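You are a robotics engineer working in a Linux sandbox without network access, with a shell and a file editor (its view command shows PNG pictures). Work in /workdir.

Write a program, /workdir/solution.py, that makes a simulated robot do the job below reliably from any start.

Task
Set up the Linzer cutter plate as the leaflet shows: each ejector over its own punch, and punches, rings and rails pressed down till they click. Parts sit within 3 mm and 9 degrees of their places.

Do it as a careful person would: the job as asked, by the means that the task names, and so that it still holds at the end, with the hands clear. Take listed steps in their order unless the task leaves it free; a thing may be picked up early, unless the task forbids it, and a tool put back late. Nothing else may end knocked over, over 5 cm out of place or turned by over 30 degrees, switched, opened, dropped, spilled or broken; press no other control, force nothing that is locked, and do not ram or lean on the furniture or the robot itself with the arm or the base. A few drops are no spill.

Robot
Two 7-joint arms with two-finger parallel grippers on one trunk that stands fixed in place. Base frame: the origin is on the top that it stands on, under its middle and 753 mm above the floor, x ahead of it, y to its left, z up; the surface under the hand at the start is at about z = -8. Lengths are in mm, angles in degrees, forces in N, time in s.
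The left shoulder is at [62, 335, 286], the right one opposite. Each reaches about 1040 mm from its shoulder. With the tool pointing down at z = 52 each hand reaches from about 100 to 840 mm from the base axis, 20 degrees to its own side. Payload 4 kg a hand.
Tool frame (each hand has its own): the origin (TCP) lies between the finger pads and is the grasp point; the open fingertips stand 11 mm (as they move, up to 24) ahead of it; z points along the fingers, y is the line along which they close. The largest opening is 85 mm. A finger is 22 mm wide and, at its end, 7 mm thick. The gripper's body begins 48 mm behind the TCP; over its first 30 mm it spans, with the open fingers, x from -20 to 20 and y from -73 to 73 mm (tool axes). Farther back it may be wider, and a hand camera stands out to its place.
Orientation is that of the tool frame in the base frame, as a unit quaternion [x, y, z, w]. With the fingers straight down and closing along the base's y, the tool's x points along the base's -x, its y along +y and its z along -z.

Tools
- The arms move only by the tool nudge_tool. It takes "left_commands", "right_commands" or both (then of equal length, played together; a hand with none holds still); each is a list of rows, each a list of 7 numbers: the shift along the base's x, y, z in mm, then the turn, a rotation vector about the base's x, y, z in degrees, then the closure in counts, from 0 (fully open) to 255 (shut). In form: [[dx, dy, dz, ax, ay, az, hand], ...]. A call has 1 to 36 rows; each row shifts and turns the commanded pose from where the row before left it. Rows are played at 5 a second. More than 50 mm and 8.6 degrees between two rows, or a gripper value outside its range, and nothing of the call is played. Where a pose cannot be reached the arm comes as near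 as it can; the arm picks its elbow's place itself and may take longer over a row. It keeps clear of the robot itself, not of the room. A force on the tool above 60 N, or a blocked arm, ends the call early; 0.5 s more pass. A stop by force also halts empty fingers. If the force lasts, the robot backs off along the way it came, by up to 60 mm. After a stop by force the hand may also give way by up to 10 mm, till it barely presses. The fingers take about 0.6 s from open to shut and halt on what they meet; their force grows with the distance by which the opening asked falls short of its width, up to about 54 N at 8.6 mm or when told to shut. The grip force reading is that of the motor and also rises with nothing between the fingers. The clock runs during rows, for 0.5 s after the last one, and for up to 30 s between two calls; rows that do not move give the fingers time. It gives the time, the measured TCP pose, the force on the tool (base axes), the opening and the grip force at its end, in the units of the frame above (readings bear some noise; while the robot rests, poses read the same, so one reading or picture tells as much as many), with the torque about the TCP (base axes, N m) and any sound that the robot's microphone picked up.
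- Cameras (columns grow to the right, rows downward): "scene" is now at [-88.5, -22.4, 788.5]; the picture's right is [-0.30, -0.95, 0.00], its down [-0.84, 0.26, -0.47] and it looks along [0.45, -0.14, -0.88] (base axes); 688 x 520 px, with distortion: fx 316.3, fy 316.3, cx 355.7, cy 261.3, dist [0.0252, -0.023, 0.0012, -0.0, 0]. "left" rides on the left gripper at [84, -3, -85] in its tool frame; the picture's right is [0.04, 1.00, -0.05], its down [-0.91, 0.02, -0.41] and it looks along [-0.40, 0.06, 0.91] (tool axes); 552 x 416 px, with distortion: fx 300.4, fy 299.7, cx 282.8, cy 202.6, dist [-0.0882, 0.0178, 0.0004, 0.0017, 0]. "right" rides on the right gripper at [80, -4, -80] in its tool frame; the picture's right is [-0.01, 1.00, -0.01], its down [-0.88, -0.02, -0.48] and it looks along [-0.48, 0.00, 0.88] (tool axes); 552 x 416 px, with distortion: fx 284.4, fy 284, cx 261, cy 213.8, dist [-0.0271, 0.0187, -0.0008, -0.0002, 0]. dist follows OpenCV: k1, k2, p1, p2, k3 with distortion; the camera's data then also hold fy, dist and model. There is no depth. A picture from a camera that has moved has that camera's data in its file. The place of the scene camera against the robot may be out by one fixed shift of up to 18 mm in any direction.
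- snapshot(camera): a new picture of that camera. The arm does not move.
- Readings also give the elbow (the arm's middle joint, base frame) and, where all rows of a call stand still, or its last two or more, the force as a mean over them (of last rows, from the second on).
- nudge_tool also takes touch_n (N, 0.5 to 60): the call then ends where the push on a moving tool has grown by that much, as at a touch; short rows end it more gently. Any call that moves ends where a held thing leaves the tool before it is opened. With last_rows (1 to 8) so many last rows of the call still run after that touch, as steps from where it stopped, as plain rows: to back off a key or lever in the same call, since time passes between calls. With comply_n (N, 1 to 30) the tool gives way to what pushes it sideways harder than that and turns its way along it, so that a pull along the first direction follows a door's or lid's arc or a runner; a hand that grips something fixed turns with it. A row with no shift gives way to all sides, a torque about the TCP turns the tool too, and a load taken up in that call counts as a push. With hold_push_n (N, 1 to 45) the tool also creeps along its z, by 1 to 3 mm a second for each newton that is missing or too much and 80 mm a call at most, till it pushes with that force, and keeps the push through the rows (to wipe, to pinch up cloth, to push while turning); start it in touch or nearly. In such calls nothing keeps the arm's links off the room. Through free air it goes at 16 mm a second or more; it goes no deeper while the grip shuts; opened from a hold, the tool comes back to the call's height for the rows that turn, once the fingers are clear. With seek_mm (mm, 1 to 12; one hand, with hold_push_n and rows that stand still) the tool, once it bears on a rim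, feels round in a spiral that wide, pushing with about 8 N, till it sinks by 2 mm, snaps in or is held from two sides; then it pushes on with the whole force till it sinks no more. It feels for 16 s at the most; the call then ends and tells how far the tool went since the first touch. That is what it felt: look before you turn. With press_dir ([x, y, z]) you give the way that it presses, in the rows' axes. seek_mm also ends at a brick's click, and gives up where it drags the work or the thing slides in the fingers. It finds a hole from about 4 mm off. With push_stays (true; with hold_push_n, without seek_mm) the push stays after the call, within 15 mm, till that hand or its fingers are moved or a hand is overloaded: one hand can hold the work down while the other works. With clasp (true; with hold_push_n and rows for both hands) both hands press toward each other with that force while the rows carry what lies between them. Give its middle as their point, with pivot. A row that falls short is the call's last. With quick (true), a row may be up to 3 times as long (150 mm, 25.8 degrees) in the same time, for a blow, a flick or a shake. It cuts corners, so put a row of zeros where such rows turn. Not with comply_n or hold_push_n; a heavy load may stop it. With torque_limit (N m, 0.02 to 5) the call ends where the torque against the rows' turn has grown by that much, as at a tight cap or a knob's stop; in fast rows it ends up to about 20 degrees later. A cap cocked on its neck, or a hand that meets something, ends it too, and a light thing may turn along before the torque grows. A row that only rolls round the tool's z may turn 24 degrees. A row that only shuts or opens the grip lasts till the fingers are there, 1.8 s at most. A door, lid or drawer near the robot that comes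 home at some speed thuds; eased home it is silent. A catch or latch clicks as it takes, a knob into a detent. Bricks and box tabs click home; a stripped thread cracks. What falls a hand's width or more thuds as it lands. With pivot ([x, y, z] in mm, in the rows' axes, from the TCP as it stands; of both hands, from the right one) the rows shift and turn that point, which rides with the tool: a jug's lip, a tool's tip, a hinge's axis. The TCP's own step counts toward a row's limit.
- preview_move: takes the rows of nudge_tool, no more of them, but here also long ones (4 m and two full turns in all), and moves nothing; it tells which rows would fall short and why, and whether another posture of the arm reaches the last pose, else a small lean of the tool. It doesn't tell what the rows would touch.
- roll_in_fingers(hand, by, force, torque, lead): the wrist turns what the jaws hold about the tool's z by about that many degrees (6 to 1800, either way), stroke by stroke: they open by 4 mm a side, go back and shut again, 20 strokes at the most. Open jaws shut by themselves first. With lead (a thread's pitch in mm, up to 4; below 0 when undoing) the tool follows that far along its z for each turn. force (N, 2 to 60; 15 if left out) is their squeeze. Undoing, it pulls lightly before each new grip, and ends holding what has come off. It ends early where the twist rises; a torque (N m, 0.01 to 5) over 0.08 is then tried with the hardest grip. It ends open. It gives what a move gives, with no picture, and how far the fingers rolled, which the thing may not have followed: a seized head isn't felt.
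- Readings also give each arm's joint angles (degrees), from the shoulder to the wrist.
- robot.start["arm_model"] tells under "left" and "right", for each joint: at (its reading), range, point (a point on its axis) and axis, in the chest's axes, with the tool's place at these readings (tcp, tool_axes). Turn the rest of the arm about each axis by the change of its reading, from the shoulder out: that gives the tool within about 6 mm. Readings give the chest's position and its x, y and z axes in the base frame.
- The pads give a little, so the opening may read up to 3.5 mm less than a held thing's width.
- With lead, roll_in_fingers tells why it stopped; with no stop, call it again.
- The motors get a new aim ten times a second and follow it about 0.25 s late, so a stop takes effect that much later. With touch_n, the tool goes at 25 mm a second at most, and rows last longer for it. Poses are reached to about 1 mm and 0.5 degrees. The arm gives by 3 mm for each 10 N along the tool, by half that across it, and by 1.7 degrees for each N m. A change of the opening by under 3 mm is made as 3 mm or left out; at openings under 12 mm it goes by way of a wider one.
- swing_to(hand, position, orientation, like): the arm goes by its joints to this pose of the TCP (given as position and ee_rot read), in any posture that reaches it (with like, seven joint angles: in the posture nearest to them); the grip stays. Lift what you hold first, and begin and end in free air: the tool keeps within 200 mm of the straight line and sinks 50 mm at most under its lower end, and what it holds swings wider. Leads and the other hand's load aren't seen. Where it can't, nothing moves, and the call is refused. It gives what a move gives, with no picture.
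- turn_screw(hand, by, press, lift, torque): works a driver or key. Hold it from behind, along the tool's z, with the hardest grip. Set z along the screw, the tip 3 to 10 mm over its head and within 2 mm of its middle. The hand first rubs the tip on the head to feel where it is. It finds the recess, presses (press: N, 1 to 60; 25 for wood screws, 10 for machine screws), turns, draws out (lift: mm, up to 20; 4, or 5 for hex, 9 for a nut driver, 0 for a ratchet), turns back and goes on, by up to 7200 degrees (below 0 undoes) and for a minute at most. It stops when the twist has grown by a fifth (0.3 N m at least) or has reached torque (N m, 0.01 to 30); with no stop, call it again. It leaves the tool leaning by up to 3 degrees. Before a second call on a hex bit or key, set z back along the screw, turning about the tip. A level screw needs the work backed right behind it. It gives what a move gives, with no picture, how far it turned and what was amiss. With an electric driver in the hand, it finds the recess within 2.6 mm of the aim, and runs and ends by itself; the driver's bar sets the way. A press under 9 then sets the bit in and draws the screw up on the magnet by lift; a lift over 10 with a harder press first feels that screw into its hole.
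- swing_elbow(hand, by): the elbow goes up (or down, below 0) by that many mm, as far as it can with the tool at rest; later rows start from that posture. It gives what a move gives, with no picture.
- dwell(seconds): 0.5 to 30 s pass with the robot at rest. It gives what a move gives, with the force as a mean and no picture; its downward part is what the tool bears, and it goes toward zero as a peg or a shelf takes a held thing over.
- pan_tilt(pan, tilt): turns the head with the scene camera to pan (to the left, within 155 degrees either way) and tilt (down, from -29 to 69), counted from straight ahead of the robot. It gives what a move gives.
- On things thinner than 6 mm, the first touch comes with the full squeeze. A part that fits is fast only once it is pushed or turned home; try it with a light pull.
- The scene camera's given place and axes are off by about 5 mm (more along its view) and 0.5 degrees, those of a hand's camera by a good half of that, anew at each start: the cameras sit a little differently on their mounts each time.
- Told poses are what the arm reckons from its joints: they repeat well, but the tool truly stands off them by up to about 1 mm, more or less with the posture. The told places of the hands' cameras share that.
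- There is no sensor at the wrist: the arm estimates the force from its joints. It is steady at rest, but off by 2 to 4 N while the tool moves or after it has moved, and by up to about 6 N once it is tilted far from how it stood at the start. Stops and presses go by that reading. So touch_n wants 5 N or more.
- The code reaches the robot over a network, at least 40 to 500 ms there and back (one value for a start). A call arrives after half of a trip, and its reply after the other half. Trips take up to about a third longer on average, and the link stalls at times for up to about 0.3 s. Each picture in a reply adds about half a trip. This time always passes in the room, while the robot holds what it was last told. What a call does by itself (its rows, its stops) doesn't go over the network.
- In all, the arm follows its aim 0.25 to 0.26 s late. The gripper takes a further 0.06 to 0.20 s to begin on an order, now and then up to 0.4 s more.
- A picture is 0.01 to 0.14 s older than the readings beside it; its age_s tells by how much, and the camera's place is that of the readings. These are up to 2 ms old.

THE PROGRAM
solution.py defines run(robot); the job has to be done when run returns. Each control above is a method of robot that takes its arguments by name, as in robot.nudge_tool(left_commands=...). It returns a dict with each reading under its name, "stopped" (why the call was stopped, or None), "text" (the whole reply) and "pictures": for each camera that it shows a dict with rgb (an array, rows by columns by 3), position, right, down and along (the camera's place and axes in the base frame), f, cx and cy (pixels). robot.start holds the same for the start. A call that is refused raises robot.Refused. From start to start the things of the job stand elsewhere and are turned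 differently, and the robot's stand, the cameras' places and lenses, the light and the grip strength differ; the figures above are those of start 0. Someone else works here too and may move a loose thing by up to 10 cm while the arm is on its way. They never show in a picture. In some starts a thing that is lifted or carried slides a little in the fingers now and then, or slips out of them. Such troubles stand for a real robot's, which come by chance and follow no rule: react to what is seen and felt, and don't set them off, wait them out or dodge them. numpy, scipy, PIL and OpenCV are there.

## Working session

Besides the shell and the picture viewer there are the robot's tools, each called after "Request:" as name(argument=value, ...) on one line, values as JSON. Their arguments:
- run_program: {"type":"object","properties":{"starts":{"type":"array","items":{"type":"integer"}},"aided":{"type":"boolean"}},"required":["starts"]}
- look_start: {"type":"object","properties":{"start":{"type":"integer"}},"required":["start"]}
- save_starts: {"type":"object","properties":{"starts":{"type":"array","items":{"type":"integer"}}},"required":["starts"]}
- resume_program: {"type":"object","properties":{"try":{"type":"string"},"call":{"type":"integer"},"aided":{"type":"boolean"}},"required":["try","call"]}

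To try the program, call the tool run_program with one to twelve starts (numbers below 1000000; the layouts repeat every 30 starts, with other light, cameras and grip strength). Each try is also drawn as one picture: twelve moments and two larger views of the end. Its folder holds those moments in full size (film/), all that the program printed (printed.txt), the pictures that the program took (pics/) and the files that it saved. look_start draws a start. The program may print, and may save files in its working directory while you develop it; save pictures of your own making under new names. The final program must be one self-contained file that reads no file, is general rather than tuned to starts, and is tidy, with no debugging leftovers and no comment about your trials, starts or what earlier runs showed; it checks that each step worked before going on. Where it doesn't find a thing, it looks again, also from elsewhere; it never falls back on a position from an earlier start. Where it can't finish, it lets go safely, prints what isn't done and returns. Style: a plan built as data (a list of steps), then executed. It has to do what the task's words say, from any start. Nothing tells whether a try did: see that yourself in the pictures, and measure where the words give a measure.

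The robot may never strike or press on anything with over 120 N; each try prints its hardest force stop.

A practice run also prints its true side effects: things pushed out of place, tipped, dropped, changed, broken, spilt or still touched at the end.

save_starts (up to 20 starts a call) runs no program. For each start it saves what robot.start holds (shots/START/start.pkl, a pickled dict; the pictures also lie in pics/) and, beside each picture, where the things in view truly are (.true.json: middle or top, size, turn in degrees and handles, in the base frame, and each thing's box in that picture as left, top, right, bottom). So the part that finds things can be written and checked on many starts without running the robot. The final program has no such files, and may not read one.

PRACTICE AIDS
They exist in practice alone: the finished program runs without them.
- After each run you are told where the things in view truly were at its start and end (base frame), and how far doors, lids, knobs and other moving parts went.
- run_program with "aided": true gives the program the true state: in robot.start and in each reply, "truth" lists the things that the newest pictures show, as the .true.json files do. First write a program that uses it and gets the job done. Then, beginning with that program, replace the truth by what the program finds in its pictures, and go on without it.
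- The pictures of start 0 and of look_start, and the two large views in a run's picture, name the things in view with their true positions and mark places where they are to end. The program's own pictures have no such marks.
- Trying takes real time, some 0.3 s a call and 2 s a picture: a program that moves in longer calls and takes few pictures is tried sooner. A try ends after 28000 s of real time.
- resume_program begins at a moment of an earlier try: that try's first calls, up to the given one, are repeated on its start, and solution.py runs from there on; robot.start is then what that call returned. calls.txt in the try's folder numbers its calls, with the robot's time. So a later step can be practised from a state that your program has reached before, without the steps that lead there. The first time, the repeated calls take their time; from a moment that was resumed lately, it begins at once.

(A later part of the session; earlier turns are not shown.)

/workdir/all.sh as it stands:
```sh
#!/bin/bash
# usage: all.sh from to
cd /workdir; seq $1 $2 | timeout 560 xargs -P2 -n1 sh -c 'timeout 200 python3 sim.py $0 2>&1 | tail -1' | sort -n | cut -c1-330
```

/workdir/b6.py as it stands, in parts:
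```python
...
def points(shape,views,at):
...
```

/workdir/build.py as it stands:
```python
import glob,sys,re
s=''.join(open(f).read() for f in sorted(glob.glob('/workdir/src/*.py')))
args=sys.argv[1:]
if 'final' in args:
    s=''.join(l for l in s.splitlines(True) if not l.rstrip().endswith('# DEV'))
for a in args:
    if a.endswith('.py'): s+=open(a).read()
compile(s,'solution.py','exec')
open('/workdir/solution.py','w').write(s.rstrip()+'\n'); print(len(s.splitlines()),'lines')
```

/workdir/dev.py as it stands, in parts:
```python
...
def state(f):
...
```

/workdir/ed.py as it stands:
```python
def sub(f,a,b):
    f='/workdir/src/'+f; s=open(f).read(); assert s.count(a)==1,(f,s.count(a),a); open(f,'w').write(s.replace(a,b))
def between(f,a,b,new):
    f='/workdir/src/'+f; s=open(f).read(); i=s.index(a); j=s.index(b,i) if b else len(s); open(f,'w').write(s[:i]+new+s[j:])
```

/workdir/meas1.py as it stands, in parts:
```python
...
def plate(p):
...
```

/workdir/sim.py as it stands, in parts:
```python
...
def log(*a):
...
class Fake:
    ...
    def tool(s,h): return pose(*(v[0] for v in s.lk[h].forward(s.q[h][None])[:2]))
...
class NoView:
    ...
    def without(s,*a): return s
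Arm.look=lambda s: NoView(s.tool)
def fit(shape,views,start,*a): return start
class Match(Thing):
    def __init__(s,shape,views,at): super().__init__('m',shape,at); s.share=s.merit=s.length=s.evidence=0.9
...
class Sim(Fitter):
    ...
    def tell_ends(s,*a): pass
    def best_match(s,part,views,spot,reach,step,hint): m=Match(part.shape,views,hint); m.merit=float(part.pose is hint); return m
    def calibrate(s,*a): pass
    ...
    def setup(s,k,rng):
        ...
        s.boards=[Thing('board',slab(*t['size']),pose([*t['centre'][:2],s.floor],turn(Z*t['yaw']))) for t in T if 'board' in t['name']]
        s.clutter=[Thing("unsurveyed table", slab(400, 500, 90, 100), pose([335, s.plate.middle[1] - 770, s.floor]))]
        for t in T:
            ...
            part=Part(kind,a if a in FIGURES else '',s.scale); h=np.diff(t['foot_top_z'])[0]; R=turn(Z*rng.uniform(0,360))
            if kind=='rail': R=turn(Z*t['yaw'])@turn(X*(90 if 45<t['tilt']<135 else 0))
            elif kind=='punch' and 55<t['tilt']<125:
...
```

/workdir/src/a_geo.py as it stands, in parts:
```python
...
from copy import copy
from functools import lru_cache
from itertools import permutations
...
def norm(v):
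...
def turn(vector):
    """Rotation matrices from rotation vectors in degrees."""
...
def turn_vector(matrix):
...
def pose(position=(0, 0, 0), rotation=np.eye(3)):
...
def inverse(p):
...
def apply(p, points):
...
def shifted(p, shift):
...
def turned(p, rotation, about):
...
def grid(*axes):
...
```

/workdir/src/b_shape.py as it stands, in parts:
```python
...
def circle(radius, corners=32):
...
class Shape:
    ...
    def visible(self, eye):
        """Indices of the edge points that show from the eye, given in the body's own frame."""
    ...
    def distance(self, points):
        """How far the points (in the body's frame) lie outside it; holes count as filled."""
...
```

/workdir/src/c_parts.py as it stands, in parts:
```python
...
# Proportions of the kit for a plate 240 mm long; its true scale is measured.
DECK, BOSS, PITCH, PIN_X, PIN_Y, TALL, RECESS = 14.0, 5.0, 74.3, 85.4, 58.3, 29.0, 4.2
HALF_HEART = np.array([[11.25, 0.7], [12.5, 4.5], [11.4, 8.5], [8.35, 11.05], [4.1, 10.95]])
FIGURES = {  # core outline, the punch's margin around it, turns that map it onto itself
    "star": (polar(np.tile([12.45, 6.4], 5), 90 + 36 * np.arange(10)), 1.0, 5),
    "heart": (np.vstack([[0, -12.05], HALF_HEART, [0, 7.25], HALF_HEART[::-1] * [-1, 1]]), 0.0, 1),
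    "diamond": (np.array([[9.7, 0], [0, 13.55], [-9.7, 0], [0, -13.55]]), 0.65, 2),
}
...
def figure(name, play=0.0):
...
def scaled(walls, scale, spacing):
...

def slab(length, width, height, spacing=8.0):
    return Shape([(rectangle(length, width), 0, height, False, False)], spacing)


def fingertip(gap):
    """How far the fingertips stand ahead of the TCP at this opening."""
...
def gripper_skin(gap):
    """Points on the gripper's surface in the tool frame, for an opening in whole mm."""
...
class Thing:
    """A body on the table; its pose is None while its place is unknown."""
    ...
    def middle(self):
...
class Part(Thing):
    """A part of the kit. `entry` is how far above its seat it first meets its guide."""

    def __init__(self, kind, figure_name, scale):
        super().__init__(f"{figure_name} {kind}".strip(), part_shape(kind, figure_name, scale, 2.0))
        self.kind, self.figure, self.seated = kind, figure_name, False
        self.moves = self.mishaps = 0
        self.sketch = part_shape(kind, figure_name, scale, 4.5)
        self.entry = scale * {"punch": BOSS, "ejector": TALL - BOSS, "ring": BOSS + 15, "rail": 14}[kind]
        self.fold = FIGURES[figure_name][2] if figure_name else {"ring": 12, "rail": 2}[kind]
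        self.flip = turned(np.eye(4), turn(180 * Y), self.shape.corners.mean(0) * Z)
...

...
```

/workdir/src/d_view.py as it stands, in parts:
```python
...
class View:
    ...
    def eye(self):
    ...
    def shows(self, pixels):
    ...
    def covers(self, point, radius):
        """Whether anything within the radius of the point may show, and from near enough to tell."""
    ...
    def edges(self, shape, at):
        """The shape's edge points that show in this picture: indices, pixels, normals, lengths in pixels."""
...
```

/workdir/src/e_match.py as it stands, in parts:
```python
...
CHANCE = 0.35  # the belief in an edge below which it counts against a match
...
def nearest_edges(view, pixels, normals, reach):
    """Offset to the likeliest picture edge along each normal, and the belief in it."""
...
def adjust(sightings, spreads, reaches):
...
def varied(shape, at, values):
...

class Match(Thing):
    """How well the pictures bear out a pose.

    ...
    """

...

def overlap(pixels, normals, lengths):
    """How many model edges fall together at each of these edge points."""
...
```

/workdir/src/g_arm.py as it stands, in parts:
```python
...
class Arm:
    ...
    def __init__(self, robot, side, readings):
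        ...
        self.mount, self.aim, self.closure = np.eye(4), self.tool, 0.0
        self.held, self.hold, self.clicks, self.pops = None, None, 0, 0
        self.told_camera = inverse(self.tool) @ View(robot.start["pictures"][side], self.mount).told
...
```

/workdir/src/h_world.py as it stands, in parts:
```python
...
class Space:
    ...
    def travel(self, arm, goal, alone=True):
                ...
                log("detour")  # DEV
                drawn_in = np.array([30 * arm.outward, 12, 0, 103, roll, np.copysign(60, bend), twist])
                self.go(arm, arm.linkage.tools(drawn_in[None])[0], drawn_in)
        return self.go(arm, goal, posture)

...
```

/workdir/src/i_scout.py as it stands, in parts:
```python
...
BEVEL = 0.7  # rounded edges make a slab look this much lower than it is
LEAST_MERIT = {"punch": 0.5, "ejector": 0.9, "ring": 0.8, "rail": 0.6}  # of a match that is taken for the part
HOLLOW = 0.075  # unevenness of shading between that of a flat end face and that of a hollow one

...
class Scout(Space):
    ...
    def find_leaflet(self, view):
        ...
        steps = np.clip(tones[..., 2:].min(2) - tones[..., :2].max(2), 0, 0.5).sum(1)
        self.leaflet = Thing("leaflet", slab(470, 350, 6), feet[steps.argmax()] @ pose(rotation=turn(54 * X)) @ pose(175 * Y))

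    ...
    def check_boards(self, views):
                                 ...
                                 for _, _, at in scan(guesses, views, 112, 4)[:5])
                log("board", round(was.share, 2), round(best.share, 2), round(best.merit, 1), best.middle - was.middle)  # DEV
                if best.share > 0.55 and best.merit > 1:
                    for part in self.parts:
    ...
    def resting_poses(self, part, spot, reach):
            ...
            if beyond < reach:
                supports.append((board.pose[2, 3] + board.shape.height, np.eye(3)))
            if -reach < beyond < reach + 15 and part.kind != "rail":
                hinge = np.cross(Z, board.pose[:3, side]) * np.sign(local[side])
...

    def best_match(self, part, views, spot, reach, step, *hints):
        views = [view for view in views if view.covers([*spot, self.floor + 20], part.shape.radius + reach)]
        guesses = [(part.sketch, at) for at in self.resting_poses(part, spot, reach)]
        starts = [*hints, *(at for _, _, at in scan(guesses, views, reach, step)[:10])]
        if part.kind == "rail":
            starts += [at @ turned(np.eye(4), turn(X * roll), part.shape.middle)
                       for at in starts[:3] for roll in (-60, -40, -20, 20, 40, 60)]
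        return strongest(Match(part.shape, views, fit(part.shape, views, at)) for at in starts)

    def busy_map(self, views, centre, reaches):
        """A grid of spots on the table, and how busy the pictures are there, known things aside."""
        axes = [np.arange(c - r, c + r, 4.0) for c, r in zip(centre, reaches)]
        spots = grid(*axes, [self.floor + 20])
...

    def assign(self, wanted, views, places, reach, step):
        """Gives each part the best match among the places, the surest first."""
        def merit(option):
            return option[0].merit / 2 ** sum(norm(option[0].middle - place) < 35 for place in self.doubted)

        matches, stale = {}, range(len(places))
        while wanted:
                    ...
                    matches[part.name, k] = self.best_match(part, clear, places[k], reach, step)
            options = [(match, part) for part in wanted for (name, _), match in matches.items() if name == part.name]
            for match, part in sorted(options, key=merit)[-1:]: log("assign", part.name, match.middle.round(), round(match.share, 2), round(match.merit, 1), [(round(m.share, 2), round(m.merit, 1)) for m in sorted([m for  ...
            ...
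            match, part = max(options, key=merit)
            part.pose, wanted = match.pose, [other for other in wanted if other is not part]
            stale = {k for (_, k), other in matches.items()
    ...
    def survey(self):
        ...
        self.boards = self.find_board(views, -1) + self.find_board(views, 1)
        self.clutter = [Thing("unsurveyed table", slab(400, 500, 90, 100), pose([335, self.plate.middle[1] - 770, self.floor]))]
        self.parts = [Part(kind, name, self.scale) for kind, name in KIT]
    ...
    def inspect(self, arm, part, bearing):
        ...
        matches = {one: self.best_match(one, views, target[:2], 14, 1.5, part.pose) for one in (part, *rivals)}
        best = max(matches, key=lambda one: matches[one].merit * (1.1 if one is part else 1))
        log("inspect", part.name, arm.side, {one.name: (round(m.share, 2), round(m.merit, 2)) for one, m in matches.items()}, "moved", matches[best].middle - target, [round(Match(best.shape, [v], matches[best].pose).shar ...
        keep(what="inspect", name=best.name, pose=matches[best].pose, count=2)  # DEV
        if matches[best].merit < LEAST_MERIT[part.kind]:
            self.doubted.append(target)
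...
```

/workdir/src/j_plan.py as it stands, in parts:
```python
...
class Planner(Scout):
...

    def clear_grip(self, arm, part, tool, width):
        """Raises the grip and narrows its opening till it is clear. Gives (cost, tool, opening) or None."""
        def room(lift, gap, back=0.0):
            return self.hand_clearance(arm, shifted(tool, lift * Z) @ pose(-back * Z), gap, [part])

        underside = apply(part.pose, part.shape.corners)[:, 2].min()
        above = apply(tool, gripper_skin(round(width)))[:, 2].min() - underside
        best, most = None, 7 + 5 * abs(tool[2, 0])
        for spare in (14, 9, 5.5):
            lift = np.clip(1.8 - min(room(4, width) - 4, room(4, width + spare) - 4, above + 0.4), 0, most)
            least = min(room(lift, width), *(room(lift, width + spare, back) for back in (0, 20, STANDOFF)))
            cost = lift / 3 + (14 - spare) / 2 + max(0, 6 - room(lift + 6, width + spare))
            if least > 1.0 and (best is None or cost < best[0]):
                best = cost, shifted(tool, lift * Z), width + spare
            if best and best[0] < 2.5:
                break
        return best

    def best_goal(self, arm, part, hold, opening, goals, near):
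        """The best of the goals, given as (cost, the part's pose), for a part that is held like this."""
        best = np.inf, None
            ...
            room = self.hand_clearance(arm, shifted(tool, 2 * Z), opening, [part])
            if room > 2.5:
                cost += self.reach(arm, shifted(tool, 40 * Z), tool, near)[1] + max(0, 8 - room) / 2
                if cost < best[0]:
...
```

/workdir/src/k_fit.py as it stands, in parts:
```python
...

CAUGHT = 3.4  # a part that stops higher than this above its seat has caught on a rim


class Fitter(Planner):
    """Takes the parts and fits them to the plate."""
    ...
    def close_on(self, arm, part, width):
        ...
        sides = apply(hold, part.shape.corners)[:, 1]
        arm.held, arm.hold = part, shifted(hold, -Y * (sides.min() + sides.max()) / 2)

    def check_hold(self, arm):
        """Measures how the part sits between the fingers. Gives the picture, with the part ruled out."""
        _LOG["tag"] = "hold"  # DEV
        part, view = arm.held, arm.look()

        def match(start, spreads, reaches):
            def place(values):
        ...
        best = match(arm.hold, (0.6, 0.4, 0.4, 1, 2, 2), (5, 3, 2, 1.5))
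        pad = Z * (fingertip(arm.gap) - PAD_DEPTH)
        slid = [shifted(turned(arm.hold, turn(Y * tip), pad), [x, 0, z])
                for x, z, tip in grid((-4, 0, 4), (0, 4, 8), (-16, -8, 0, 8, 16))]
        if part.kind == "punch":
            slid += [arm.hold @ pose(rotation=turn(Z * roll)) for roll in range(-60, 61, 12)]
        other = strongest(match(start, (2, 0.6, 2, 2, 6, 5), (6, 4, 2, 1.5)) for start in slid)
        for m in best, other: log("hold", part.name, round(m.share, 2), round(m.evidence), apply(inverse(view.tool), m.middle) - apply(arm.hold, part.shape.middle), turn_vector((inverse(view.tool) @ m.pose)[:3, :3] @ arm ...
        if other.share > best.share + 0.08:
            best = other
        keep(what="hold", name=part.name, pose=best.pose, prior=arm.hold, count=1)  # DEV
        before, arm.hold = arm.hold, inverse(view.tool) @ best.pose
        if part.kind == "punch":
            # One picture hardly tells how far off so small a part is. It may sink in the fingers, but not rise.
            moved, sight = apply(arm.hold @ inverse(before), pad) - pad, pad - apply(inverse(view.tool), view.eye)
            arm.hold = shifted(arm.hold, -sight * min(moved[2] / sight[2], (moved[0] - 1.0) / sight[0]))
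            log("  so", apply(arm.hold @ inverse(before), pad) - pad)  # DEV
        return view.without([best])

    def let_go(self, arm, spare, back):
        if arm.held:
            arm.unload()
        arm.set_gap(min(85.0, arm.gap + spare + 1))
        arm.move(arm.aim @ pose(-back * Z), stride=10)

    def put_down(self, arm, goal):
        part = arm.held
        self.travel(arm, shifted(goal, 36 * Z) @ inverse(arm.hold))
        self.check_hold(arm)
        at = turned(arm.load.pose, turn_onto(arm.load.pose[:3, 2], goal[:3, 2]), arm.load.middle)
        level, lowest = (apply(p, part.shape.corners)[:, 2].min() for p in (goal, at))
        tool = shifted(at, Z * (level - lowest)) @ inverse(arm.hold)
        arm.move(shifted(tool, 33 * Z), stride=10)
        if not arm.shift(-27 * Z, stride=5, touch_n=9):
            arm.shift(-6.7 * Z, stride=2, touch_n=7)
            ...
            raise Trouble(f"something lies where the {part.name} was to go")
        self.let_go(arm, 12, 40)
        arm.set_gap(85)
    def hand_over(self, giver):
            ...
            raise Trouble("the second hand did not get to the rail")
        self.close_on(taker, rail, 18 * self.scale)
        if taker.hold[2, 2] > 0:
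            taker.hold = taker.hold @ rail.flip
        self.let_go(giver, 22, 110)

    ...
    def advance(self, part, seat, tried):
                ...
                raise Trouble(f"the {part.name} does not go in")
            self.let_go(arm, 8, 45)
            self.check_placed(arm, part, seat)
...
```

```bash
cd /workdir; cat > e1.py <<'E'
from ed import *
between('e_match.py','class Match(Thing):','def overlap(','''def support(view, pixels, normals):
    """How well the picture bears out each edge point, from 0 to 1."""
    offset, trust = nearest_edges(view, pixels, normals, 1.5)
    return trust * np.exp(-(offset / 1.5) ** 2)


class Match(Thing):
    """How well the pictures bear out a pose.

    `share` is the part of its edges that they show, `end_share` that of the edges at its ends,
    and `evidence` the sum of what speaks for and against it.
    """

    def __init__(self, shape, views, at):
        super().__init__("match", shape, at)
        self.views, totals = views, np.zeros((2, 2))
        for view in views:
            index, pixels, normals, lengths = view.edges(shape, at)
            if len(index):
                lengths = lengths / overlap(pixels, normals, lengths)
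                scores = np.array([lengths, lengths * support(view, pixels, normals)])
                totals += [scores.sum(1), scores @ shape.crosswise[index]]
        self.length, self.evidence = totals[0, 0], totals[0] @ [-CHANCE, 1]
        self.share, self.end_share = totals[:, 1] / (totals[:, 0] + 1)

    @cached_property
    def merit(self):
        """How surely the shape is there, on one scale for all shapes and places.

        It grows with how near and how often the place is seen, and falls where there are edges all round anyway.
        """
        exposure, chances = 0.1, [[0.0]]
        for view in self.views:
            index, pixels, normals, _ = view.edges(self.shape, self.pose)
            if len(index):
                size, around = view.focal[0] / norm(view.eye - self.middle), view.without([self])
                exposure += size * len(index) / len(self.shape.visible(apply(inverse(self.pose), view.eye)))
                chances += [support(view, off, normals)[around.shows(off)] for off in pixels + circle(25 * size, 8)[:, None]]
        return 2 * (self.share - np.concatenate(chances).mean()) + self.end_share + 0.8 * np.log(exposure)


''')
sub('a_geo.py','import lru_cache','import cached_property, lru_cache')
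sub('i_scout.py','''LEAST_MERIT = {"punch": 0.5, "ejector": 0.9, "ring": 0.8, "rail": 0.6}  # of a match that is taken for the part
''','''LIKELY, SURE = 1.72, 2.05  # the merit of a match that is worth a close look, and of one that is worth a grip
''')
sub('i_scout.py','best.share > 0.55 and best.merit > 1:','best.share > 0.55 and best.length > 600:')
sub('i_scout.py','round(best.merit, 1), best.middle - was.middle','round(best.length), best.middle - was.middle')
sub('i_scout.py','''                supports.append((board.pose[2, 3] + board.shape.height, np.eye(3)))
''','''                rises = (0, BOSS) if board is self.plate else (0,)
                supports += [(board.pose[2, 3] + board.shape.height + rise, np.eye(3)) for rise in rises]
''')
between('i_scout.py','    def best_match(','    def busy_map(','''    def best_match(self, part, views, spot, reach, step, *hints):
        """The part's best match within reach of the spot. The edges of the boards count for nothing."""
        views = [view for view in views if view.covers([*spot, self.floor + 20], part.shape.radius + reach)]
        plain = [view.without([], self.boards) for view in views]
        guesses = [(part.sketch, at) for at in self.resting_poses(part, spot, reach)]
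        starts = [*hints, *(at for _, _, at in scan(guesses, plain, reach, step)[:10])]
        if part.kind == "rail":
            starts += [at @ turned(np.eye(4), turn(X * roll), part.shape.middle)
                       for at in starts[:3] for roll in (-60, -40, -20, 20, 40, 60)]
        return strongest(Match(part.shape, plain, fit(part.shape, views, at)) for at in starts)

''')
sub('i_scout.py','''        """Gives each part the best match among the places, the surest first."""
        def merit(option):
            return option[0].merit / 2 ** sum(norm(option[0].middle - place) < 35 for place in self.doubted)

''','''        """Gives each part the best match among the places, the surest first."""
''')
between('i_scout.py','            options = [(match, part) for part in wanted','            part.pose, wanted =','''            options = [(self.credit(match), match, part)
                       for part in wanted for (name, _), match in matches.items() if name == part.name]
            credit, match, part = max(options, key=lambda option: option[0], default=(0.0, None, None))
            if match: log("assign", part.name, match.middle.round(), round(match.share, 2), round(credit, 1), [(round(m.share, 2), round(c, 1)) for c, m, p in sorted([o for o in options if norm(o[1].middle - match.middle) > 20], key=lambda o: -o[0])[:len(wanted) == 1]])  # DEV
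            if credit < LIKELY:
                return
''')
sub('i_scout.py','''    def assign(self''','''    def credit(self, match):
        """The match's merit, less where a part has been sought in vain or other things are known to lie."""
        doubts = sum(norm(match.middle - place) < 35 for place in self.doubted)
        doubts += any(thing.shape.distance(apply(inverse(thing.pose), [match.middle])) < 10 for thing in self.clutter)
        return match.merit - 0.3 * doubts

    def assign(self''')
sub('i_scout.py','matches[one].merit * (1.1 if one is part else 1))','matches[one].merit + 0.1 * (one is part))')
sub('i_scout.py','matches[best].merit < LEAST_MERIT[part.kind]:','matches[best].merit < max(LIKELY, SURE - 0.05 * part.mishaps):')
sub('i_scout.py','self.plate.middle[1] - 770','self.plate.middle[1] - 785')
sub('i_scout.py','''slab(470, 350, 6), feet[steps.argmax()] @ pose(rotation=turn(54 * X)) @ pose(175 * Y))''','''slab(470, 360, 6), feet[steps.argmax()] @ pose(rotation=turn(54 * X)) @ pose(170 * Y))''')
# parts
sub('c_parts.py','29.0, 4.2','29.0, 6.2')
sub('c_parts.py','''def slab(''','''def hollow_punch(name, scale):
    """A punch with the hollow in its cutting end, for when it is known which end that is."""
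    punch = scaled([(figure(name), 0, TALL, False, False), (figure(name, -0.6), TALL - RECESS, TALL, True, True)], scale, 2.0)
    punch.length[(punch.wall == 1) & (punch.points[:, 2] > punch.height - 0.1)] = 0
    return punch


def slab(''')
sub('c_parts.py','''    """A part of the kit. `entry` is how far above its seat it first meets its guide."""
''','''    """A part of the kit.

    `entry` is how far above its seat it first meets its guide. If it stops higher than `proud`, it has caught on a rim.
    """
''')
sub('c_parts.py','''        self.fold = FIGURES''','''        self.proud = 6.0 if kind == "rail" else 3.4
        self.fold = FIGURES''')
sub('c_parts.py','''        self.entry =''','''        self.detail = hollow_punch(figure_name, scale) if kind == "punch" else self.shape
        self.entry =''')
sub('k_fit.py','''CAUGHT = 3.4  # a part that stops higher than this above its seat has caught on a rim


''','')
s=open('src/k_fit.py').read().replace('CAUGHT','part.proud'); open('src/k_fit.py','w').write(s)
sub('g_arm.py','self.held, self.hold, self.clicks, self.pops = None, None, 0, 0','self.held = self.hold = self.first_hold = None\n        self.clicks = self.pops = 0')
sub('k_fit.py','''        arm.held, arm.hold = part, shifted(hold, -Y * (sides.min() + sides.max()) / 2)
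''','''        arm.held, arm.hold = part, shifted(hold, -Y * (sides.min() + sides.max()) / 2)
        arm.first_hold = arm.hold
''')
sub('k_fit.py','''        self.close_on(taker, rail, 18 * self.scale)
        if taker.hold[2, 2] > 0:
            taker.hold = taker.hold @ rail.flip
''','''        if grip[2, 2] > 0:
            rail.pose = rail.pose @ rail.flip
        self.close_on(taker, rail, 18 * self.scale)
''')
between('k_fit.py','        def match(start, spreads, reaches):','    def let_go(','''        pad = Z * (fingertip(arm.gap) - PAD_DEPTH)

        def match(start, spreads, reaches):
            def place(values):
                return view.tool @ varied(part.shape, start, values)
            return Match(part.detail, [view], place(adjust(lambda v: [(part.detail, view, place(v))], spreads, reaches)))

        def likelihood(candidate):
            """The farther the part would have turned in the fingers, the better it has to fit."""
            twists = [turn_vector((inverse(view.tool) @ candidate.pose @ inverse(hold))[:3, :3])
                      for hold in (arm.hold, arm.first_hold)]
            return candidate.share - min(min(0.01 * abs(y), 0.2) + min(0.004 * np.hypot(x, z), 0.1) for x, y, z in twists)

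        best = match(arm.hold, (0.6, 0.4, 0.4, 1, 2, 2), (5, 3, 2, 1.5))
        slid = [shifted(turned(arm.hold, turn(Y * tip), pad), [x, 0, z])
                for x, z, tip in grid((-4, 0, 4), (0, 4, 8), (-16, -8, 0, 8, 16))] + [arm.first_hold]
        if part.kind == "punch":
            slid += [arm.hold @ pose(rotation=turn(Z * roll)) for roll in range(-60, 61, 12)]
        others = [match(start, (2, 0.6, 2, 2, 6, 5), (6, 4, 2, 1.5)) for start in slid]
        other = max([best] + [one for one in others if one.length > 0.7 * best.length], key=likelihood)
        for m in best, other: log("hold", part.name, round(m.share, 2), round(m.evidence), apply(inverse(view.tool), m.middle) - apply(arm.hold, part.shape.middle), turn_vector((inverse(view.tool) @ m.pose)[:3, :3] @ arm.hold[:3, :3].T), "gap", arm.gap)  # DEV
        if likelihood(other) > likelihood(best) + 0.06:
            best = other
        keep(what="hold", name=part.name, pose=best.pose, prior=arm.hold, count=1)  # DEV
        arm.hold = inverse(view.tool) @ best.pose
        if part.kind == "punch":
            # One picture hardly tells how far off so small a part is. It may sink in the fingers, but not rise.
            moved, sight = apply(arm.hold @ inverse(arm.first_hold), pad) - pad, pad - apply(inverse(view.tool), view.eye)
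            arm.hold = shifted(arm.hold, -sight * min(moved[2] / sight[2], (moved[0] - 1.0) / sight[0]))
            log("  so", apply(arm.hold @ inverse(arm.first_hold), pad) - pad)  # DEV
        return view.without([best])

''')
sub('k_fit.py','''arm.held, arm.look()

        pad =''','''arm.held, arm.look()
        pad =''')
# planner
between('j_plan.py','        def room(lift, gap, back=0.0):','    def best_goal(','''        def room(lift, gap, back=0.0):
            return self.hand_clearance(arm, shifted(tool, lift * up) @ pose(-back * Z), gap, [part])

        up = (Z - tool[:3, 1] * tool[2, 1]) / (1 - tool[2, 1] ** 2)
        underside = apply(part.pose, part.shape.corners)[:, 2].min()
        above = apply(tool, gripper_skin(round(width)))[:, 2].min() - underside
        best, most = None, 7 + 5 * abs(tool[2, 0])
        for spare in (14, 9, 5.5):
            lift = np.clip(1.8 - min(room(4, width) - 4, room(4, width + spare) - 4, above + 0.4), 0, most)
            least = min(room(lift, width), room(lift, width + spare), room(lift, width + spare, 20))
            cost = lift / 3 + (14 - spare) / 2 + max(0, 6 - room(lift + 6, width + spare))
            if least > 1.0 and (best is None or cost < best[0]) and room(lift, 85, STANDOFF) > 7:
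                best = cost, shifted(tool, lift * up), width + spare
            if best and best[0] < 2.5:
                break
        return best

''')
sub('j_plan.py','''            if room > 2.5:
''','''            if room > 2.5 and self.hand_clearance(arm, tool @ pose(-STANDOFF * Z), 85, [part]) > 7:
''')
sub('k_fit.py','self.let_go(arm, 12, 40)','self.let_go(arm, 12, STANDOFF)')
sub('k_fit.py','self.let_go(arm, 8, 45)','self.let_go(arm, 8, STANDOFF)')
sub('h_world.py','''                drawn_in = np.array([30 * arm.outward, 12, 0, 103, roll, np.copysign(60, bend), twist])
                self.go(arm, arm.linkage.tools(drawn_in[None])[0], drawn_in)
''','''                for lean in (12, -5, -20):
                    drawn_in = np.array([30 * arm.outward, lean, 0, 107 - lean / 3, roll, np.copysign(60, bend), twist])
                    stop = arm.linkage.tools(drawn_in[None])[0]
                    if self.hand_clearance(arm, stop) > 30:
                        break
                self.go(arm, stop, drawn_in)
''')
E
python3 e1.py; python3 build.py; sed -n 80,130p sim.py; python3 -c "
import pickle;print(pickle.load(open('shots/0/start.pkl','rb'))['arm_model']['left']['range'])"
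```

```text
2043 lines
                hull=part.shape.outline[ConvexHull(part.shape.outline).vertices]; L=norm(np.roll(hull,-1,0)-hull); n=side_normals(hull)[rng.choice(len(L),p=L**2/(L**2).sum())]
                R=R@turn_onto(np.r_[n,0],-Z)
            elif t['tilt']>125 and kind=='punch': R=R@turn(180*X)
            elif 5<t['tilt']<175:
                b=min(s.boards,key=lambda b:norm(b.middle-t['centre'])); loc=apply(inverse(b.pose),t['centre'])[:2]; i=abs(loc).argmax()
                R=turn(np.cross(Z,b.pose[:3,i])*np.sign(loc[i])*min(t['tilt'],180-t['tilt']))@R
            if kind=='punch' and 85<t['tilt']<95: t['foot_top_z'][0]=s.floor+(s.boards[0].shape.height if t['centre'][2]-s.floor>16 else 0)
            at=pose(t['centre'],R)@pose(-part.shape.middle); part.pose=shifted(at,Z*(t['foot_top_z'][0]-apply(at,part.shape.corners)[:,2].min())) if kind!='rail' else at; s.parts.append(part)
        for part,x in zip([p for p in s.parts if p.kind=='ring'],rng.permutation([-PITCH,0,PITCH])): part.native=x
def rehearse(k,seed=0):
    LOGS.clear(); t=time.time(); r=Fake(k%40); w=r.w=Sim(r); w.setup(k%40,np.random.default_rng(k)); done=0
    with contextlib.redirect_stdout(sys.stdout if VERB else io.StringIO()):
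        for step in make_plan(w.pockets,w.scale):
            log('=====',step.part)
            if any(p.name==step.part and not p.seated for p in w.parts) and not w.fit_part(step.part,step.seats): break
            done+=1
        w.withdraw()
    from collections import Counter
    H=np.array(r.high or [[0,0,0]])
    print(k,'done',done,f'{time.time()-t:.0f}s rows',r.rows,'swings',r.swings,'detours',LOGS.count('detour'),'short',sum(l.startswith('SHORT') for l in LOGS),'carries',len(H),'high',np.sort(H[:,0])[-3:],'rows',H[:,2].sum(),'defl',max([0]+[int(l.split()[2]) for l in LOGS if l.startswith('deflect')]),dict(Counter(l[12:] for l in LOGS if l.startswith('TROUBLE') and 'click' not in l)),flush=True)
    return w
if __name__=='__main__':
    for k in sys.argv[1:]: w=rehearse(int(k))
[[-175.0, 175.0], [-126.0, 126.0], [-175.0, 175.0], [2.0, 145.0], [-175.0, 175.0], [-117.0, 117.0], [-175.0, 175.0]]
```

```bash
cd /workdir; python3 - <<'E'
s=open('sim.py').read()
s=s.replace("m.merit=float(part.pose is hint)","m.merit=3*float(part.pose is hint)").replace("def fit(shape,views,start,*a): return start","def fit(shape,views,start,*a): return start\ndef reconciled(v,m): return v")
s=s.replace("turn(X*(90 if 45<t['tilt']<135 else 0))","turn(X*(t['tilt'] if 45<t['tilt']<135 else 0))")
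open('sim.py','w').write(s)
E
./all.sh 0 15
```

```text
0 done 11 24s rows 2122 swings 9 detours 0 short 0 carries 16 high [109 114 117] rows 192 defl 46 {}
1 done 11 28s rows 2511 swings 47 detours 1 short 0 carries 20 high [123 125 125] rows 247 defl 34 {}
2 done 11 23s rows 2163 swings 16 detours 0 short 0 carries 18 high [103 116 117] rows 192 defl 33 {}
3 done 11 29s rows 2383 swings 23 detours 0 short 0 carries 19 high [111 118 126] rows 243 defl 34 {}
4 done 11 25s rows 2003 swings 19 detours 1 short 0 carries 17 high [103 112 115] rows 203 defl 34 {}
5 done 11 29s rows 2263 swings 12 detours 0 short 0 carries 19 high [118 121 192] rows 221 defl 34 {}
6 done 11 31s rows 2577 swings 9 detours 0 short 0 carries 20 high [115 119 132] rows 241 defl 38 {}
7 done 11 36s rows 1945 swings 26 detours 0 short 0 carries 17 high [103 118 121] rows 239 defl 40 {}
8 done 11 41s rows 2216 swings 28 detours 0 short 0 carries 18 high [110 125 154] rows 245 defl 49 {}
9 done 11 21s rows 2241 swings 14 detours 0 short 0 carries 19 high [107 122 126] rows 201 defl 32 {}
10 done 11 23s rows 2495 swings 15 detours 0 short 0 carries 20 high [122 126 126] rows 251 defl 36 {}
11 done 11 30s rows 1971 swings 20 detours 2 short 0 carries 16 high [116 119 119] rows 179 defl 35 {}
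12 done 11 30s rows 1978 swings 12 detours 0 short 0 carries 16 high [104 107 109] rows 196 defl 36 {}
13 done 11 23s rows 2038 swings 20 detours 0 short 0 carries 16 high [106 110 126] rows 167 defl 38 {}
14 done 11 33s rows 2516 swings 13 detours 0 short 0 carries 21 high [115 125 141] rows 223 defl 34 {}
15 done 11 32s rows 2080 swings 27 detours 0 short 0 carries 17 high [119 124 155] rows 197 defl 35 {}
```

```bash
cd /workdir; ./all.sh 16 29
```

```text
TypeError: Sim.best_match() missing 1 required positional argument: 'hint'
16 done 11 24s rows 2165 swings 13 detours 0 short 0 carries 18 high [114 118 126] rows 214 defl 35 {}
17 done 11 30s rows 2218 swings 27 detours 0 short 0 carries 19 high [119 122 131] rows 214 defl 34 {}
18 done 11 25s rows 2162 swings 11 detours 0 short 0 carries 18 high [119 124 194] rows 234 defl 47 {}
19 done 11 30s rows 2158 swings 13 detours 0 short 0 carries 16 high [108 111 128] rows 207 defl 32 {}
20 done 11 28s rows 2360 swings 20 detours 1 short 0 carries 18 high [109 113 125] rows 206 defl 33 {}
22 done 11 33s rows 2292 swings 12 detours 0 short 0 carries 18 high [108 110 116] rows 211 defl 39 {}
23 done 11 38s rows 2394 swings 13 detours 2 short 0 carries 20 high [115 117 117] rows 242 defl 32 {'left hand has no clear way': 1}
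24 done 11 27s rows 2239 swings 11 detours 1 short 0 carries 17 high [105 106 114] rows 204 defl 41 {}
25 done 11 32s rows 2124 swings 11 detours 0 short 0 carries 17 high [107 127 130] rows 202 defl 35 {}
26 done 11 29s rows 2288 swings 12 detours 0 short 0 carries 18 high [103 119 194] rows 261 defl 33 {}
27 done 11 26s rows 1970 swings 17 detours 0 short 0 carries 17 high [110 122 125] rows 193 defl 54 {}
28 done 11 34s rows 2463 swings 16 detours 1 short 0 carries 20 high [105 122 131] rows 220 defl 35 {}
29 done 11 29s rows 2194 swings 8 detours 0 short 0 carries 18 high [119 121 122] rows 227 defl 48 {}
```

```bash
cd /workdir; V=1 python3 sim.py 21 2>&1 | grep -E "TROUBLE|=====|grip" | tail -6 | cut -c1-200; V=1 python3 sim.py 23 2>&1 | grep -B7 -A1 "no clear way" | head -9| cut -c1-330; cat > t1.py <<'E'
exec(open('dev.py').read())
w=state('021_start141/state*')
p=[p for p in w.parts if not p.seated][0]
g=w.choose_grip(p,pose([0,-58,14])); print(inverse(g.tool)@p.pose, fingertip(g.width))
E
python3 t1.py
```

```text
TROUBLE neither hand can get at the rail
    at [('fit_part', 306), ('advance', 241), ('approach', 21), ('choose_grip', 196)]
TROUBLE neither hand can get at the rail
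    at [('fit_part', 306), ('advance', 241), ('approach', 21), ('choose_grip', 196)]
TROUBLE neither hand can get at the rail
    at [('fit_part', 306), ('advance', 241), ('approach', 21), ('choose_grip', 196)]
travel left [ 392.43 -297.92 74.09] 13 [ 62. 73. -0. 22. 0. 86. -73.] [ -3. 1. -17. -0. 16. 0. -3.] 0.0
standoff 0.9 1 [0. 0. 0.] [ 459. -284. 11.]
closed rail 26.506666666666664 expected 26.5 F [0. 0. 0.] 0.0
handover 4.1 [468. 12.7 114.9]
blocked left [ 392. -297. 61.] [468. 13. 115.] [ 59. 74. -17. 23. 16. 85. -77.] [ 13. 40. 0. 112. -74. 46. -131.] ('limbs', True, 22, 'margin', 14, [40, -1, -3, -3, 15, 7, 16, 33, 38]) ('limbs', True, 22, 'margin', 14, [40, -2, -3, 16, 40, 40, 40, 40, 40])
detour
blocked left [ 392. -297. 61.] [447. 192. 266.] [ 59. 74. -17. 23. 16. 85. -77.] [ 30. 12. 0. 103. 16. 60. -77.] ('limbs', True, 22, 'margin', 14, [40, -2, -3, -2, 18, 40]) ('limbs', True, 22, 'margin', 14, [40, -3, -3, 0, 31, 40])
TROUBLE the left hand has no clear way
    at [('fit_part', 306), ('advance', 245), ('hand_over', 139), ('travel', 133), ('go', 139), ('route', 65), ('route', 99)]Traceback (most recent call last):
  File "/workdir/t1.py", line 4, in <module>
    g=w.choose_grip(p,pose([0,-58,14])); print(inverse(g.tool)@p.pose, fingertip(g.width))
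  File "/workdir/src/j_plan.py", line 196, in choose_grip
    raise Trouble(f"neither hand can get at the {part.name}")
Trouble: neither hand can get at the rail
```

```bash
cd /workdir; cat > e1.py <<'E'
from ed import *
sub('i_scout.py','''        self.clutter = [Thing("unsurveyed table", slab(400, 500, 90, 100), pose([335, self.plate.middle[1] - 785, self.floor]))]
''','''        beyond = pose([335, self.plate.middle[1] - 780, self.floor])
        self.clutter = [Thing("unsurveyed table", slab(400, *size, 100), beyond) for size in ((500, 40), (445, 90))]
''')
s=open('sim.py').read()
s=s.replace('''[Thing("unsurveyed table", slab(400, 500, 90, 100), pose([335, s.plate.middle[1] - 770, s.floor]))]''','''[Thing("unsurveyed table", slab(400, *size, 100), pose([335, s.plate.middle[1] - 780, s.floor])) for size in ((500, 40), (445, 90))]''')
open('sim.py','w').write(s)
E
python3 e1.py; cat > t1.py <<'E'
exec(open('dev.py').read())
s=w=state('021_start141/state*')
s.clutter=[Thing("unsurveyed table", slab(400, *size, 100), pose([335, s.plate.middle[1] - 780, s.floor])) for size in ((500, 40), (445, 90))]
p=[p for p in w.parts if not p.seated][0]
g=w.choose_grip(p,pose([0,-58,14])); print(inverse(g.tool)@p.pose, fingertip(g.width))
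E
python3 t1.py; python3 sim.py 21 | tail -1; python3 build.py; (ls runs | grep -E "^02" | xargs -P2 -n1 python3 b4.py > ds/b4.txt 2>&1 &) 
```

```text
2044 linesTraceback (most recent call last):
  File "/workdir/t1.py", line 5, in <module>
    g=w.choose_grip(p,pose([0,-58,14])); print(inverse(g.tool)@p.pose, fingertip(g.width))
  File "/workdir/src/j_plan.py", line 196, in choose_grip
    raise Trouble(f"neither hand can get at the {part.name}")
Trouble: neither hand can get at the rail
Traceback (most recent call last):
  File "/workdir/sim.py", line 103, in <module>
    for k in sys.argv[1:]: w=rehearse(int(k))
                             ~~~~~~~~^^^^^^^^
  File "/workdir/sim.py", line 95, in rehearse
    if any(p.name==step.part and not p.seated for p in w.parts) and not w.fit_part(step.part,step.seats): break
                                                                        ~~~~~~~~~~^^^^^^^^^^^^^^^^^^^^^^
  File "/workdir/src/k_fit.py", line 304, in fit_part
    self.search_again(part, None if part.pose is None else part.middle)
    ~~~~~~~~~~~~~~~~~^^^^^^^^^^^^^^^^^^^^^^^^^^^^^^^^^^^^^^^^^^^^^^^^^^
  File "/workdir/src/i_scout.py", line 326, in search_again
    self.find_parts([part], views, centre[:2], [150, 150])
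    ~~~~~~~~~~~~~~~^^^^^^^^^^^^^^^^^^^^^^^^^^^^^^^^^^^^^^^
  File "/workdir/src/i_scout.py", line 227, in find_parts
    self.assign(wanted, views, list(places), reach, step)
    ~~~~~~~~~~~^^^^^^^^^^^^^^^^^^^^^^^^^^^^^^^^^^^^^^^^^^
  File "/workdir/src/i_scout.py", line 242, in assign
    matches[part.name, k] = self.best_match(part, clear, places[k], reach, step)
                            ~~~~~~~~~~~~~~~^^^^^^^^^^^^^^^^^^^^^^^^^^^^^^^^^^^^^
TypeError: Sim.best_match() missing 1 required positional argument: 'hint'
```

```bash
cd /workdir; cat > t1.py <<'E'
exec(open('dev.py').read())
s=w=state('021_start141/state*')
s.clutter=[Thing("unsurveyed table", slab(400, *size, 100), pose([335, s.plate.middle[1] - 780, s.floor])) for size in ((500, 40), (445, 90))]
p=[p for p in w.parts if not p.seated][0]; arm=w.arms[1]
for cost,tool,width in sorted(w.ways_to_hold(p,[0,12,-12],True),key=lambda e:e[0])[:1]:
    up = (Z - tool[:3, 1] * tool[2, 1]) / (1 - tool[2, 1] ** 2)
    for sp in (0,5.5,14,85-width): print(sp,[[round(w.hand_clearance(arm, shifted(tool, lift * up) @ pose(-back * Z), width+sp, [p]),1) for back in (0,20,45)] for lift in (4,7,9)])
    print(w.clear_grip(arm,p,tool,width))
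E
python3 t1.py
```

```text
0 [[1.6, 14.6, 17.2], [4.6, 12.8, 15.4], [6.6, 12.3, 14.2]]
5.5 [[0.5, 13.6, 16.1], [3.5, 11.8, 14.2], [5.5, 11.7, 13.0]]
14 [[-0.9, 12.2, 14.5], [2.1, 10.4, 12.6], [4.1, 10.8, 11.4]]
57.67949761321553 [[-2.6, 4.7, 4.0], [0.4, 4.2, 5.5], [2.4, 6.2, 7.5]]
None
```

```bash
cd /workdir; cat > e1.py <<'E'
from ed import *
sub('j_plan.py','room(lift, 85, STANDOFF) > 7:','self.can_stand_off(arm, part, shifted(tool, lift * up)):')
sub('j_plan.py','self.hand_clearance(arm, tool @ pose(-STANDOFF * Z), 85, [part]) > 7:','self.can_stand_off(arm, part, tool):')
sub('j_plan.py','''    def clear_grip(''','''    def can_stand_off(self, arm, part, tool):
        """Whether the hand, drawn back from this pose, has room to open wide and rise."""
        back = tool @ pose(-STANDOFF * Z)
        return all(self.hand_clearance(arm, shifted(back, rise * Z), 85, [part]) > 2 + rise / 4 for rise in (0, 20))

    def clear_grip(''')
E
python3 e1.py; python3 t1.py | tail -5; python3 sim.py 21 | tail -1; sleep 400; cat ds/b4.txt
```

```text
57.67949761321553 [[-2.6, 4.7, 4.0], [0.4, 4.2, 5.5], [2.4, 6.2, 7.5]]
(2.217112231484587, array([[  -1.  ,   -0.01,   -0.01,  406.73],
       [  -0.01,    0.85,    0.52, -550.94],
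       [   0.  ,    0.52,   -0.85,   24.87],
       [   0.  ,    0.  ,    0.  ,    1.  ]]), 41.32050238678447)
21 done 11 70s rows 2455 swings 22 detours 1 short 0 carries 21 high [116 117 135] rows 230 defl 39 {}
103 94 ra2.5 ra2.5/1.8 ej3.5 ej3.4 ej2.9/1.9 ri2.9 ri2.6 ri1.9/1.7 pu2.7 pu2.7 pu2.5/1.5 [('star punch', (array([357., 247.,  22.]), 1, 999))]
101 101 ra3.1 ra2.9/1.8 ej3.4 ej3.4 ej3.1/1.8 ri2.6 ri2.5 ri2.2/1.3 pu3.2 pu2.7 pu2.6/1.1 []
106 114 ra3.1 ra2.6/1.8 ej3.8 ej3.5 ej3.1/2.2 ri3.4 ri3.0 ri2.5/1.8 pu3.4 pu3.1 pu3.0/1.5 []
108 114 ra2.9 ra2.7/1.8 ej3.5 ej3.4 ej2.6/1.9 ri3.1 ri3.0 ri2.9/2.0 pu3.0 pu2.7 pu2.4/1.6 []
t90 102 ra3.2 ra2.6/1.6 ej3.6 ej3.4 ej3.1/2.2 ri3.5 ri3.0 ri3.0/1.2 pu2.8 pu2.7 pu2.5/1.2 [('heart punch', (array([271.,  79.,  16.]), 1, 681))]
111 109 ra2.8 ra2.1/1.5 ej3.3 ej2.9 ej2.6/2.1 ri3.0 ri2.8 ri2.4/1.2 pu3.2 pu2.6 pu2.4/1.4 [('rail', (array([ 340., -541.,    6.]), 1, 138))]
t95 91 ra2.9 ra2.7/1.9 ej3.8 ej3.8 ej2.9/2.0 ri3.1 ri2.8 ri2.4/1.1 pu2.6 pu2.5 pu2.3/1.3 []
t91 120 ra3.2 ra2.6/1.9 ej3.3 ej3.3 ej3.1/2.1 ri3.1 ri3.1 ri2.5/1.8 pu3.1 pu3.0 pu2.8/1.3 []
120 76 ra3.0 ra2.6/1.5 ej3.5 ej3.3 ej3.0/2.3 ri3.4 ri2.9 ri2.9/1.4 pu2.8 pu2.6 pu2.4/1.0 []
123 112 ra2.9 ra2.8/2.0 ej3.3 ej3.1 ej2.9/1.8 ri3.2 ri3.2 ri2.8/1.9 pu3.3 pu2.8 pu2.6/1.7 []
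124 102 ra2.4 ra2.3/1.9 ej3.4 ej3.2 ej3.2/2.3 ri2.7 ri2.3 ri2.1/2.0 pu3.4 pu2.7 pu2.2/1.5 [('ring', (array([ 383., -385.,   16.]), 1, 134)), ('rail', (array([ 412., -262.,   16.]), 2, 71))]
```

```bash
cd /workdir && cat ds/b4.txt | tail -60; python3 build.py; wc -l solution.py; pgrep -fa python | head
```

```text
103 94 ra2.5 ra2.5/1.8 ej3.5 ej3.4 ej2.9/1.9 ri2.9 ri2.6 ri1.9/1.7 pu2.7 pu2.7 pu2.5/1.5 [('star punch', (array([357., 247.,  22.]), 1, 999))]
101 101 ra3.1 ra2.9/1.8 ej3.4 ej3.4 ej3.1/1.8 ri2.6 ri2.5 ri2.2/1.3 pu3.2 pu2.7 pu2.6/1.1 []
106 114 ra3.1 ra2.6/1.8 ej3.8 ej3.5 ej3.1/2.2 ri3.4 ri3.0 ri2.5/1.8 pu3.4 pu3.1 pu3.0/1.5 []
108 114 ra2.9 ra2.7/1.8 ej3.5 ej3.4 ej2.6/1.9 ri3.1 ri3.0 ri2.9/2.0 pu3.0 pu2.7 pu2.4/1.6 []
t90 102 ra3.2 ra2.6/1.6 ej3.6 ej3.4 ej3.1/2.2 ri3.5 ri3.0 ri3.0/1.2 pu2.8 pu2.7 pu2.5/1.2 [('heart punch', (array([271.,  79.,  16.]), 1, 681))]
111 109 ra2.8 ra2.1/1.5 ej3.3 ej2.9 ej2.6/2.1 ri3.0 ri2.8 ri2.4/1.2 pu3.2 pu2.6 pu2.4/1.4 [('rail', (array([ 340., -541.,    6.]), 1, 138))]
t95 91 ra2.9 ra2.7/1.9 ej3.8 ej3.8 ej2.9/2.0 ri3.1 ri2.8 ri2.4/1.1 pu2.6 pu2.5 pu2.3/1.3 []
t91 120 ra3.2 ra2.6/1.9 ej3.3 ej3.3 ej3.1/2.1 ri3.1 ri3.1 ri2.5/1.8 pu3.1 pu3.0 pu2.8/1.3 []
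120 76 ra3.0 ra2.6/1.5 ej3.5 ej3.3 ej3.0/2.3 ri3.4 ri2.9 ri2.9/1.4 pu2.8 pu2.6 pu2.4/1.0 []
123 112 ra2.9 ra2.8/2.0 ej3.3 ej3.1 ej2.9/1.8 ri3.2 ri3.2 ri2.8/1.9 pu3.3 pu2.8 pu2.6/1.7 []
124 102 ra2.4 ra2.3/1.9 ej3.4 ej3.2 ej3.2/2.3 ri2.7 ri2.3 ri2.1/2.0 pu3.4 pu2.7 pu2.2/1.5 [('ring', (array([ 383., -385.,   16.]), 1, 134)), ('rail', (array([ 412., -262.,   16.]), 2, 71))]
126 110 ra2.9 ra3.0/1.9 ej3.5 ej3.3 ej3.2/2.0 ri3.1 ri3.0 ri2.8/1.9 pu3.1 pu2.5 pu2.2/1.9 [('diamond punch', (array([419., 276.,  20.]), 2, 999))]
127 101 ra3.0 ra2.5/2.1 ej3.6 ej3.3 ej2.7/2.1 ri3.2 ri2.8 ri2.6/1.8 pu3.2 pu3.2 pu2.6/1.4 []
2049 lines
2049 solution.py
8149 xargs -P2 -n1 python3 b4.py
```

```bash
cd /workdir && sleep 200; cat ds/b4.txt | tail -4; cat cfg.json
```

```text
127 101 ra3.0 ra2.5/2.1 ej3.6 ej3.3 ej2.7/2.1 ri3.2 ri2.8 ri2.6/1.8 pu3.2 pu3.2 pu2.6/1.4 []
133 121 ra2.9 ra2.7/2.0 ej3.9 ej3.8 ej3.2/2.4 ri3.4 ri2.9 ri2.5/1.9 pu3.4 pu3.3 pu3.0/1.6 []
136 104 ra3.2 ra2.6/1.8 ej3.7 ej3.4 ej3.1/2.0 ri3.1 ri3.0 ri2.6/1.9 pu3.2 pu3.1 pu2.9/1.0 []
141 96 ra3.0 ra2.4/2.0 ej3.3 ej3.0 ej2.8/2.0 ri3.2 ri2.9 ri2.5/1.7 pu3.2 pu2.4 pu1.6/1.5 [('star punch', None), ('heart punch', (array([187., 365.,   2.]), 74, 72))]
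{}
```

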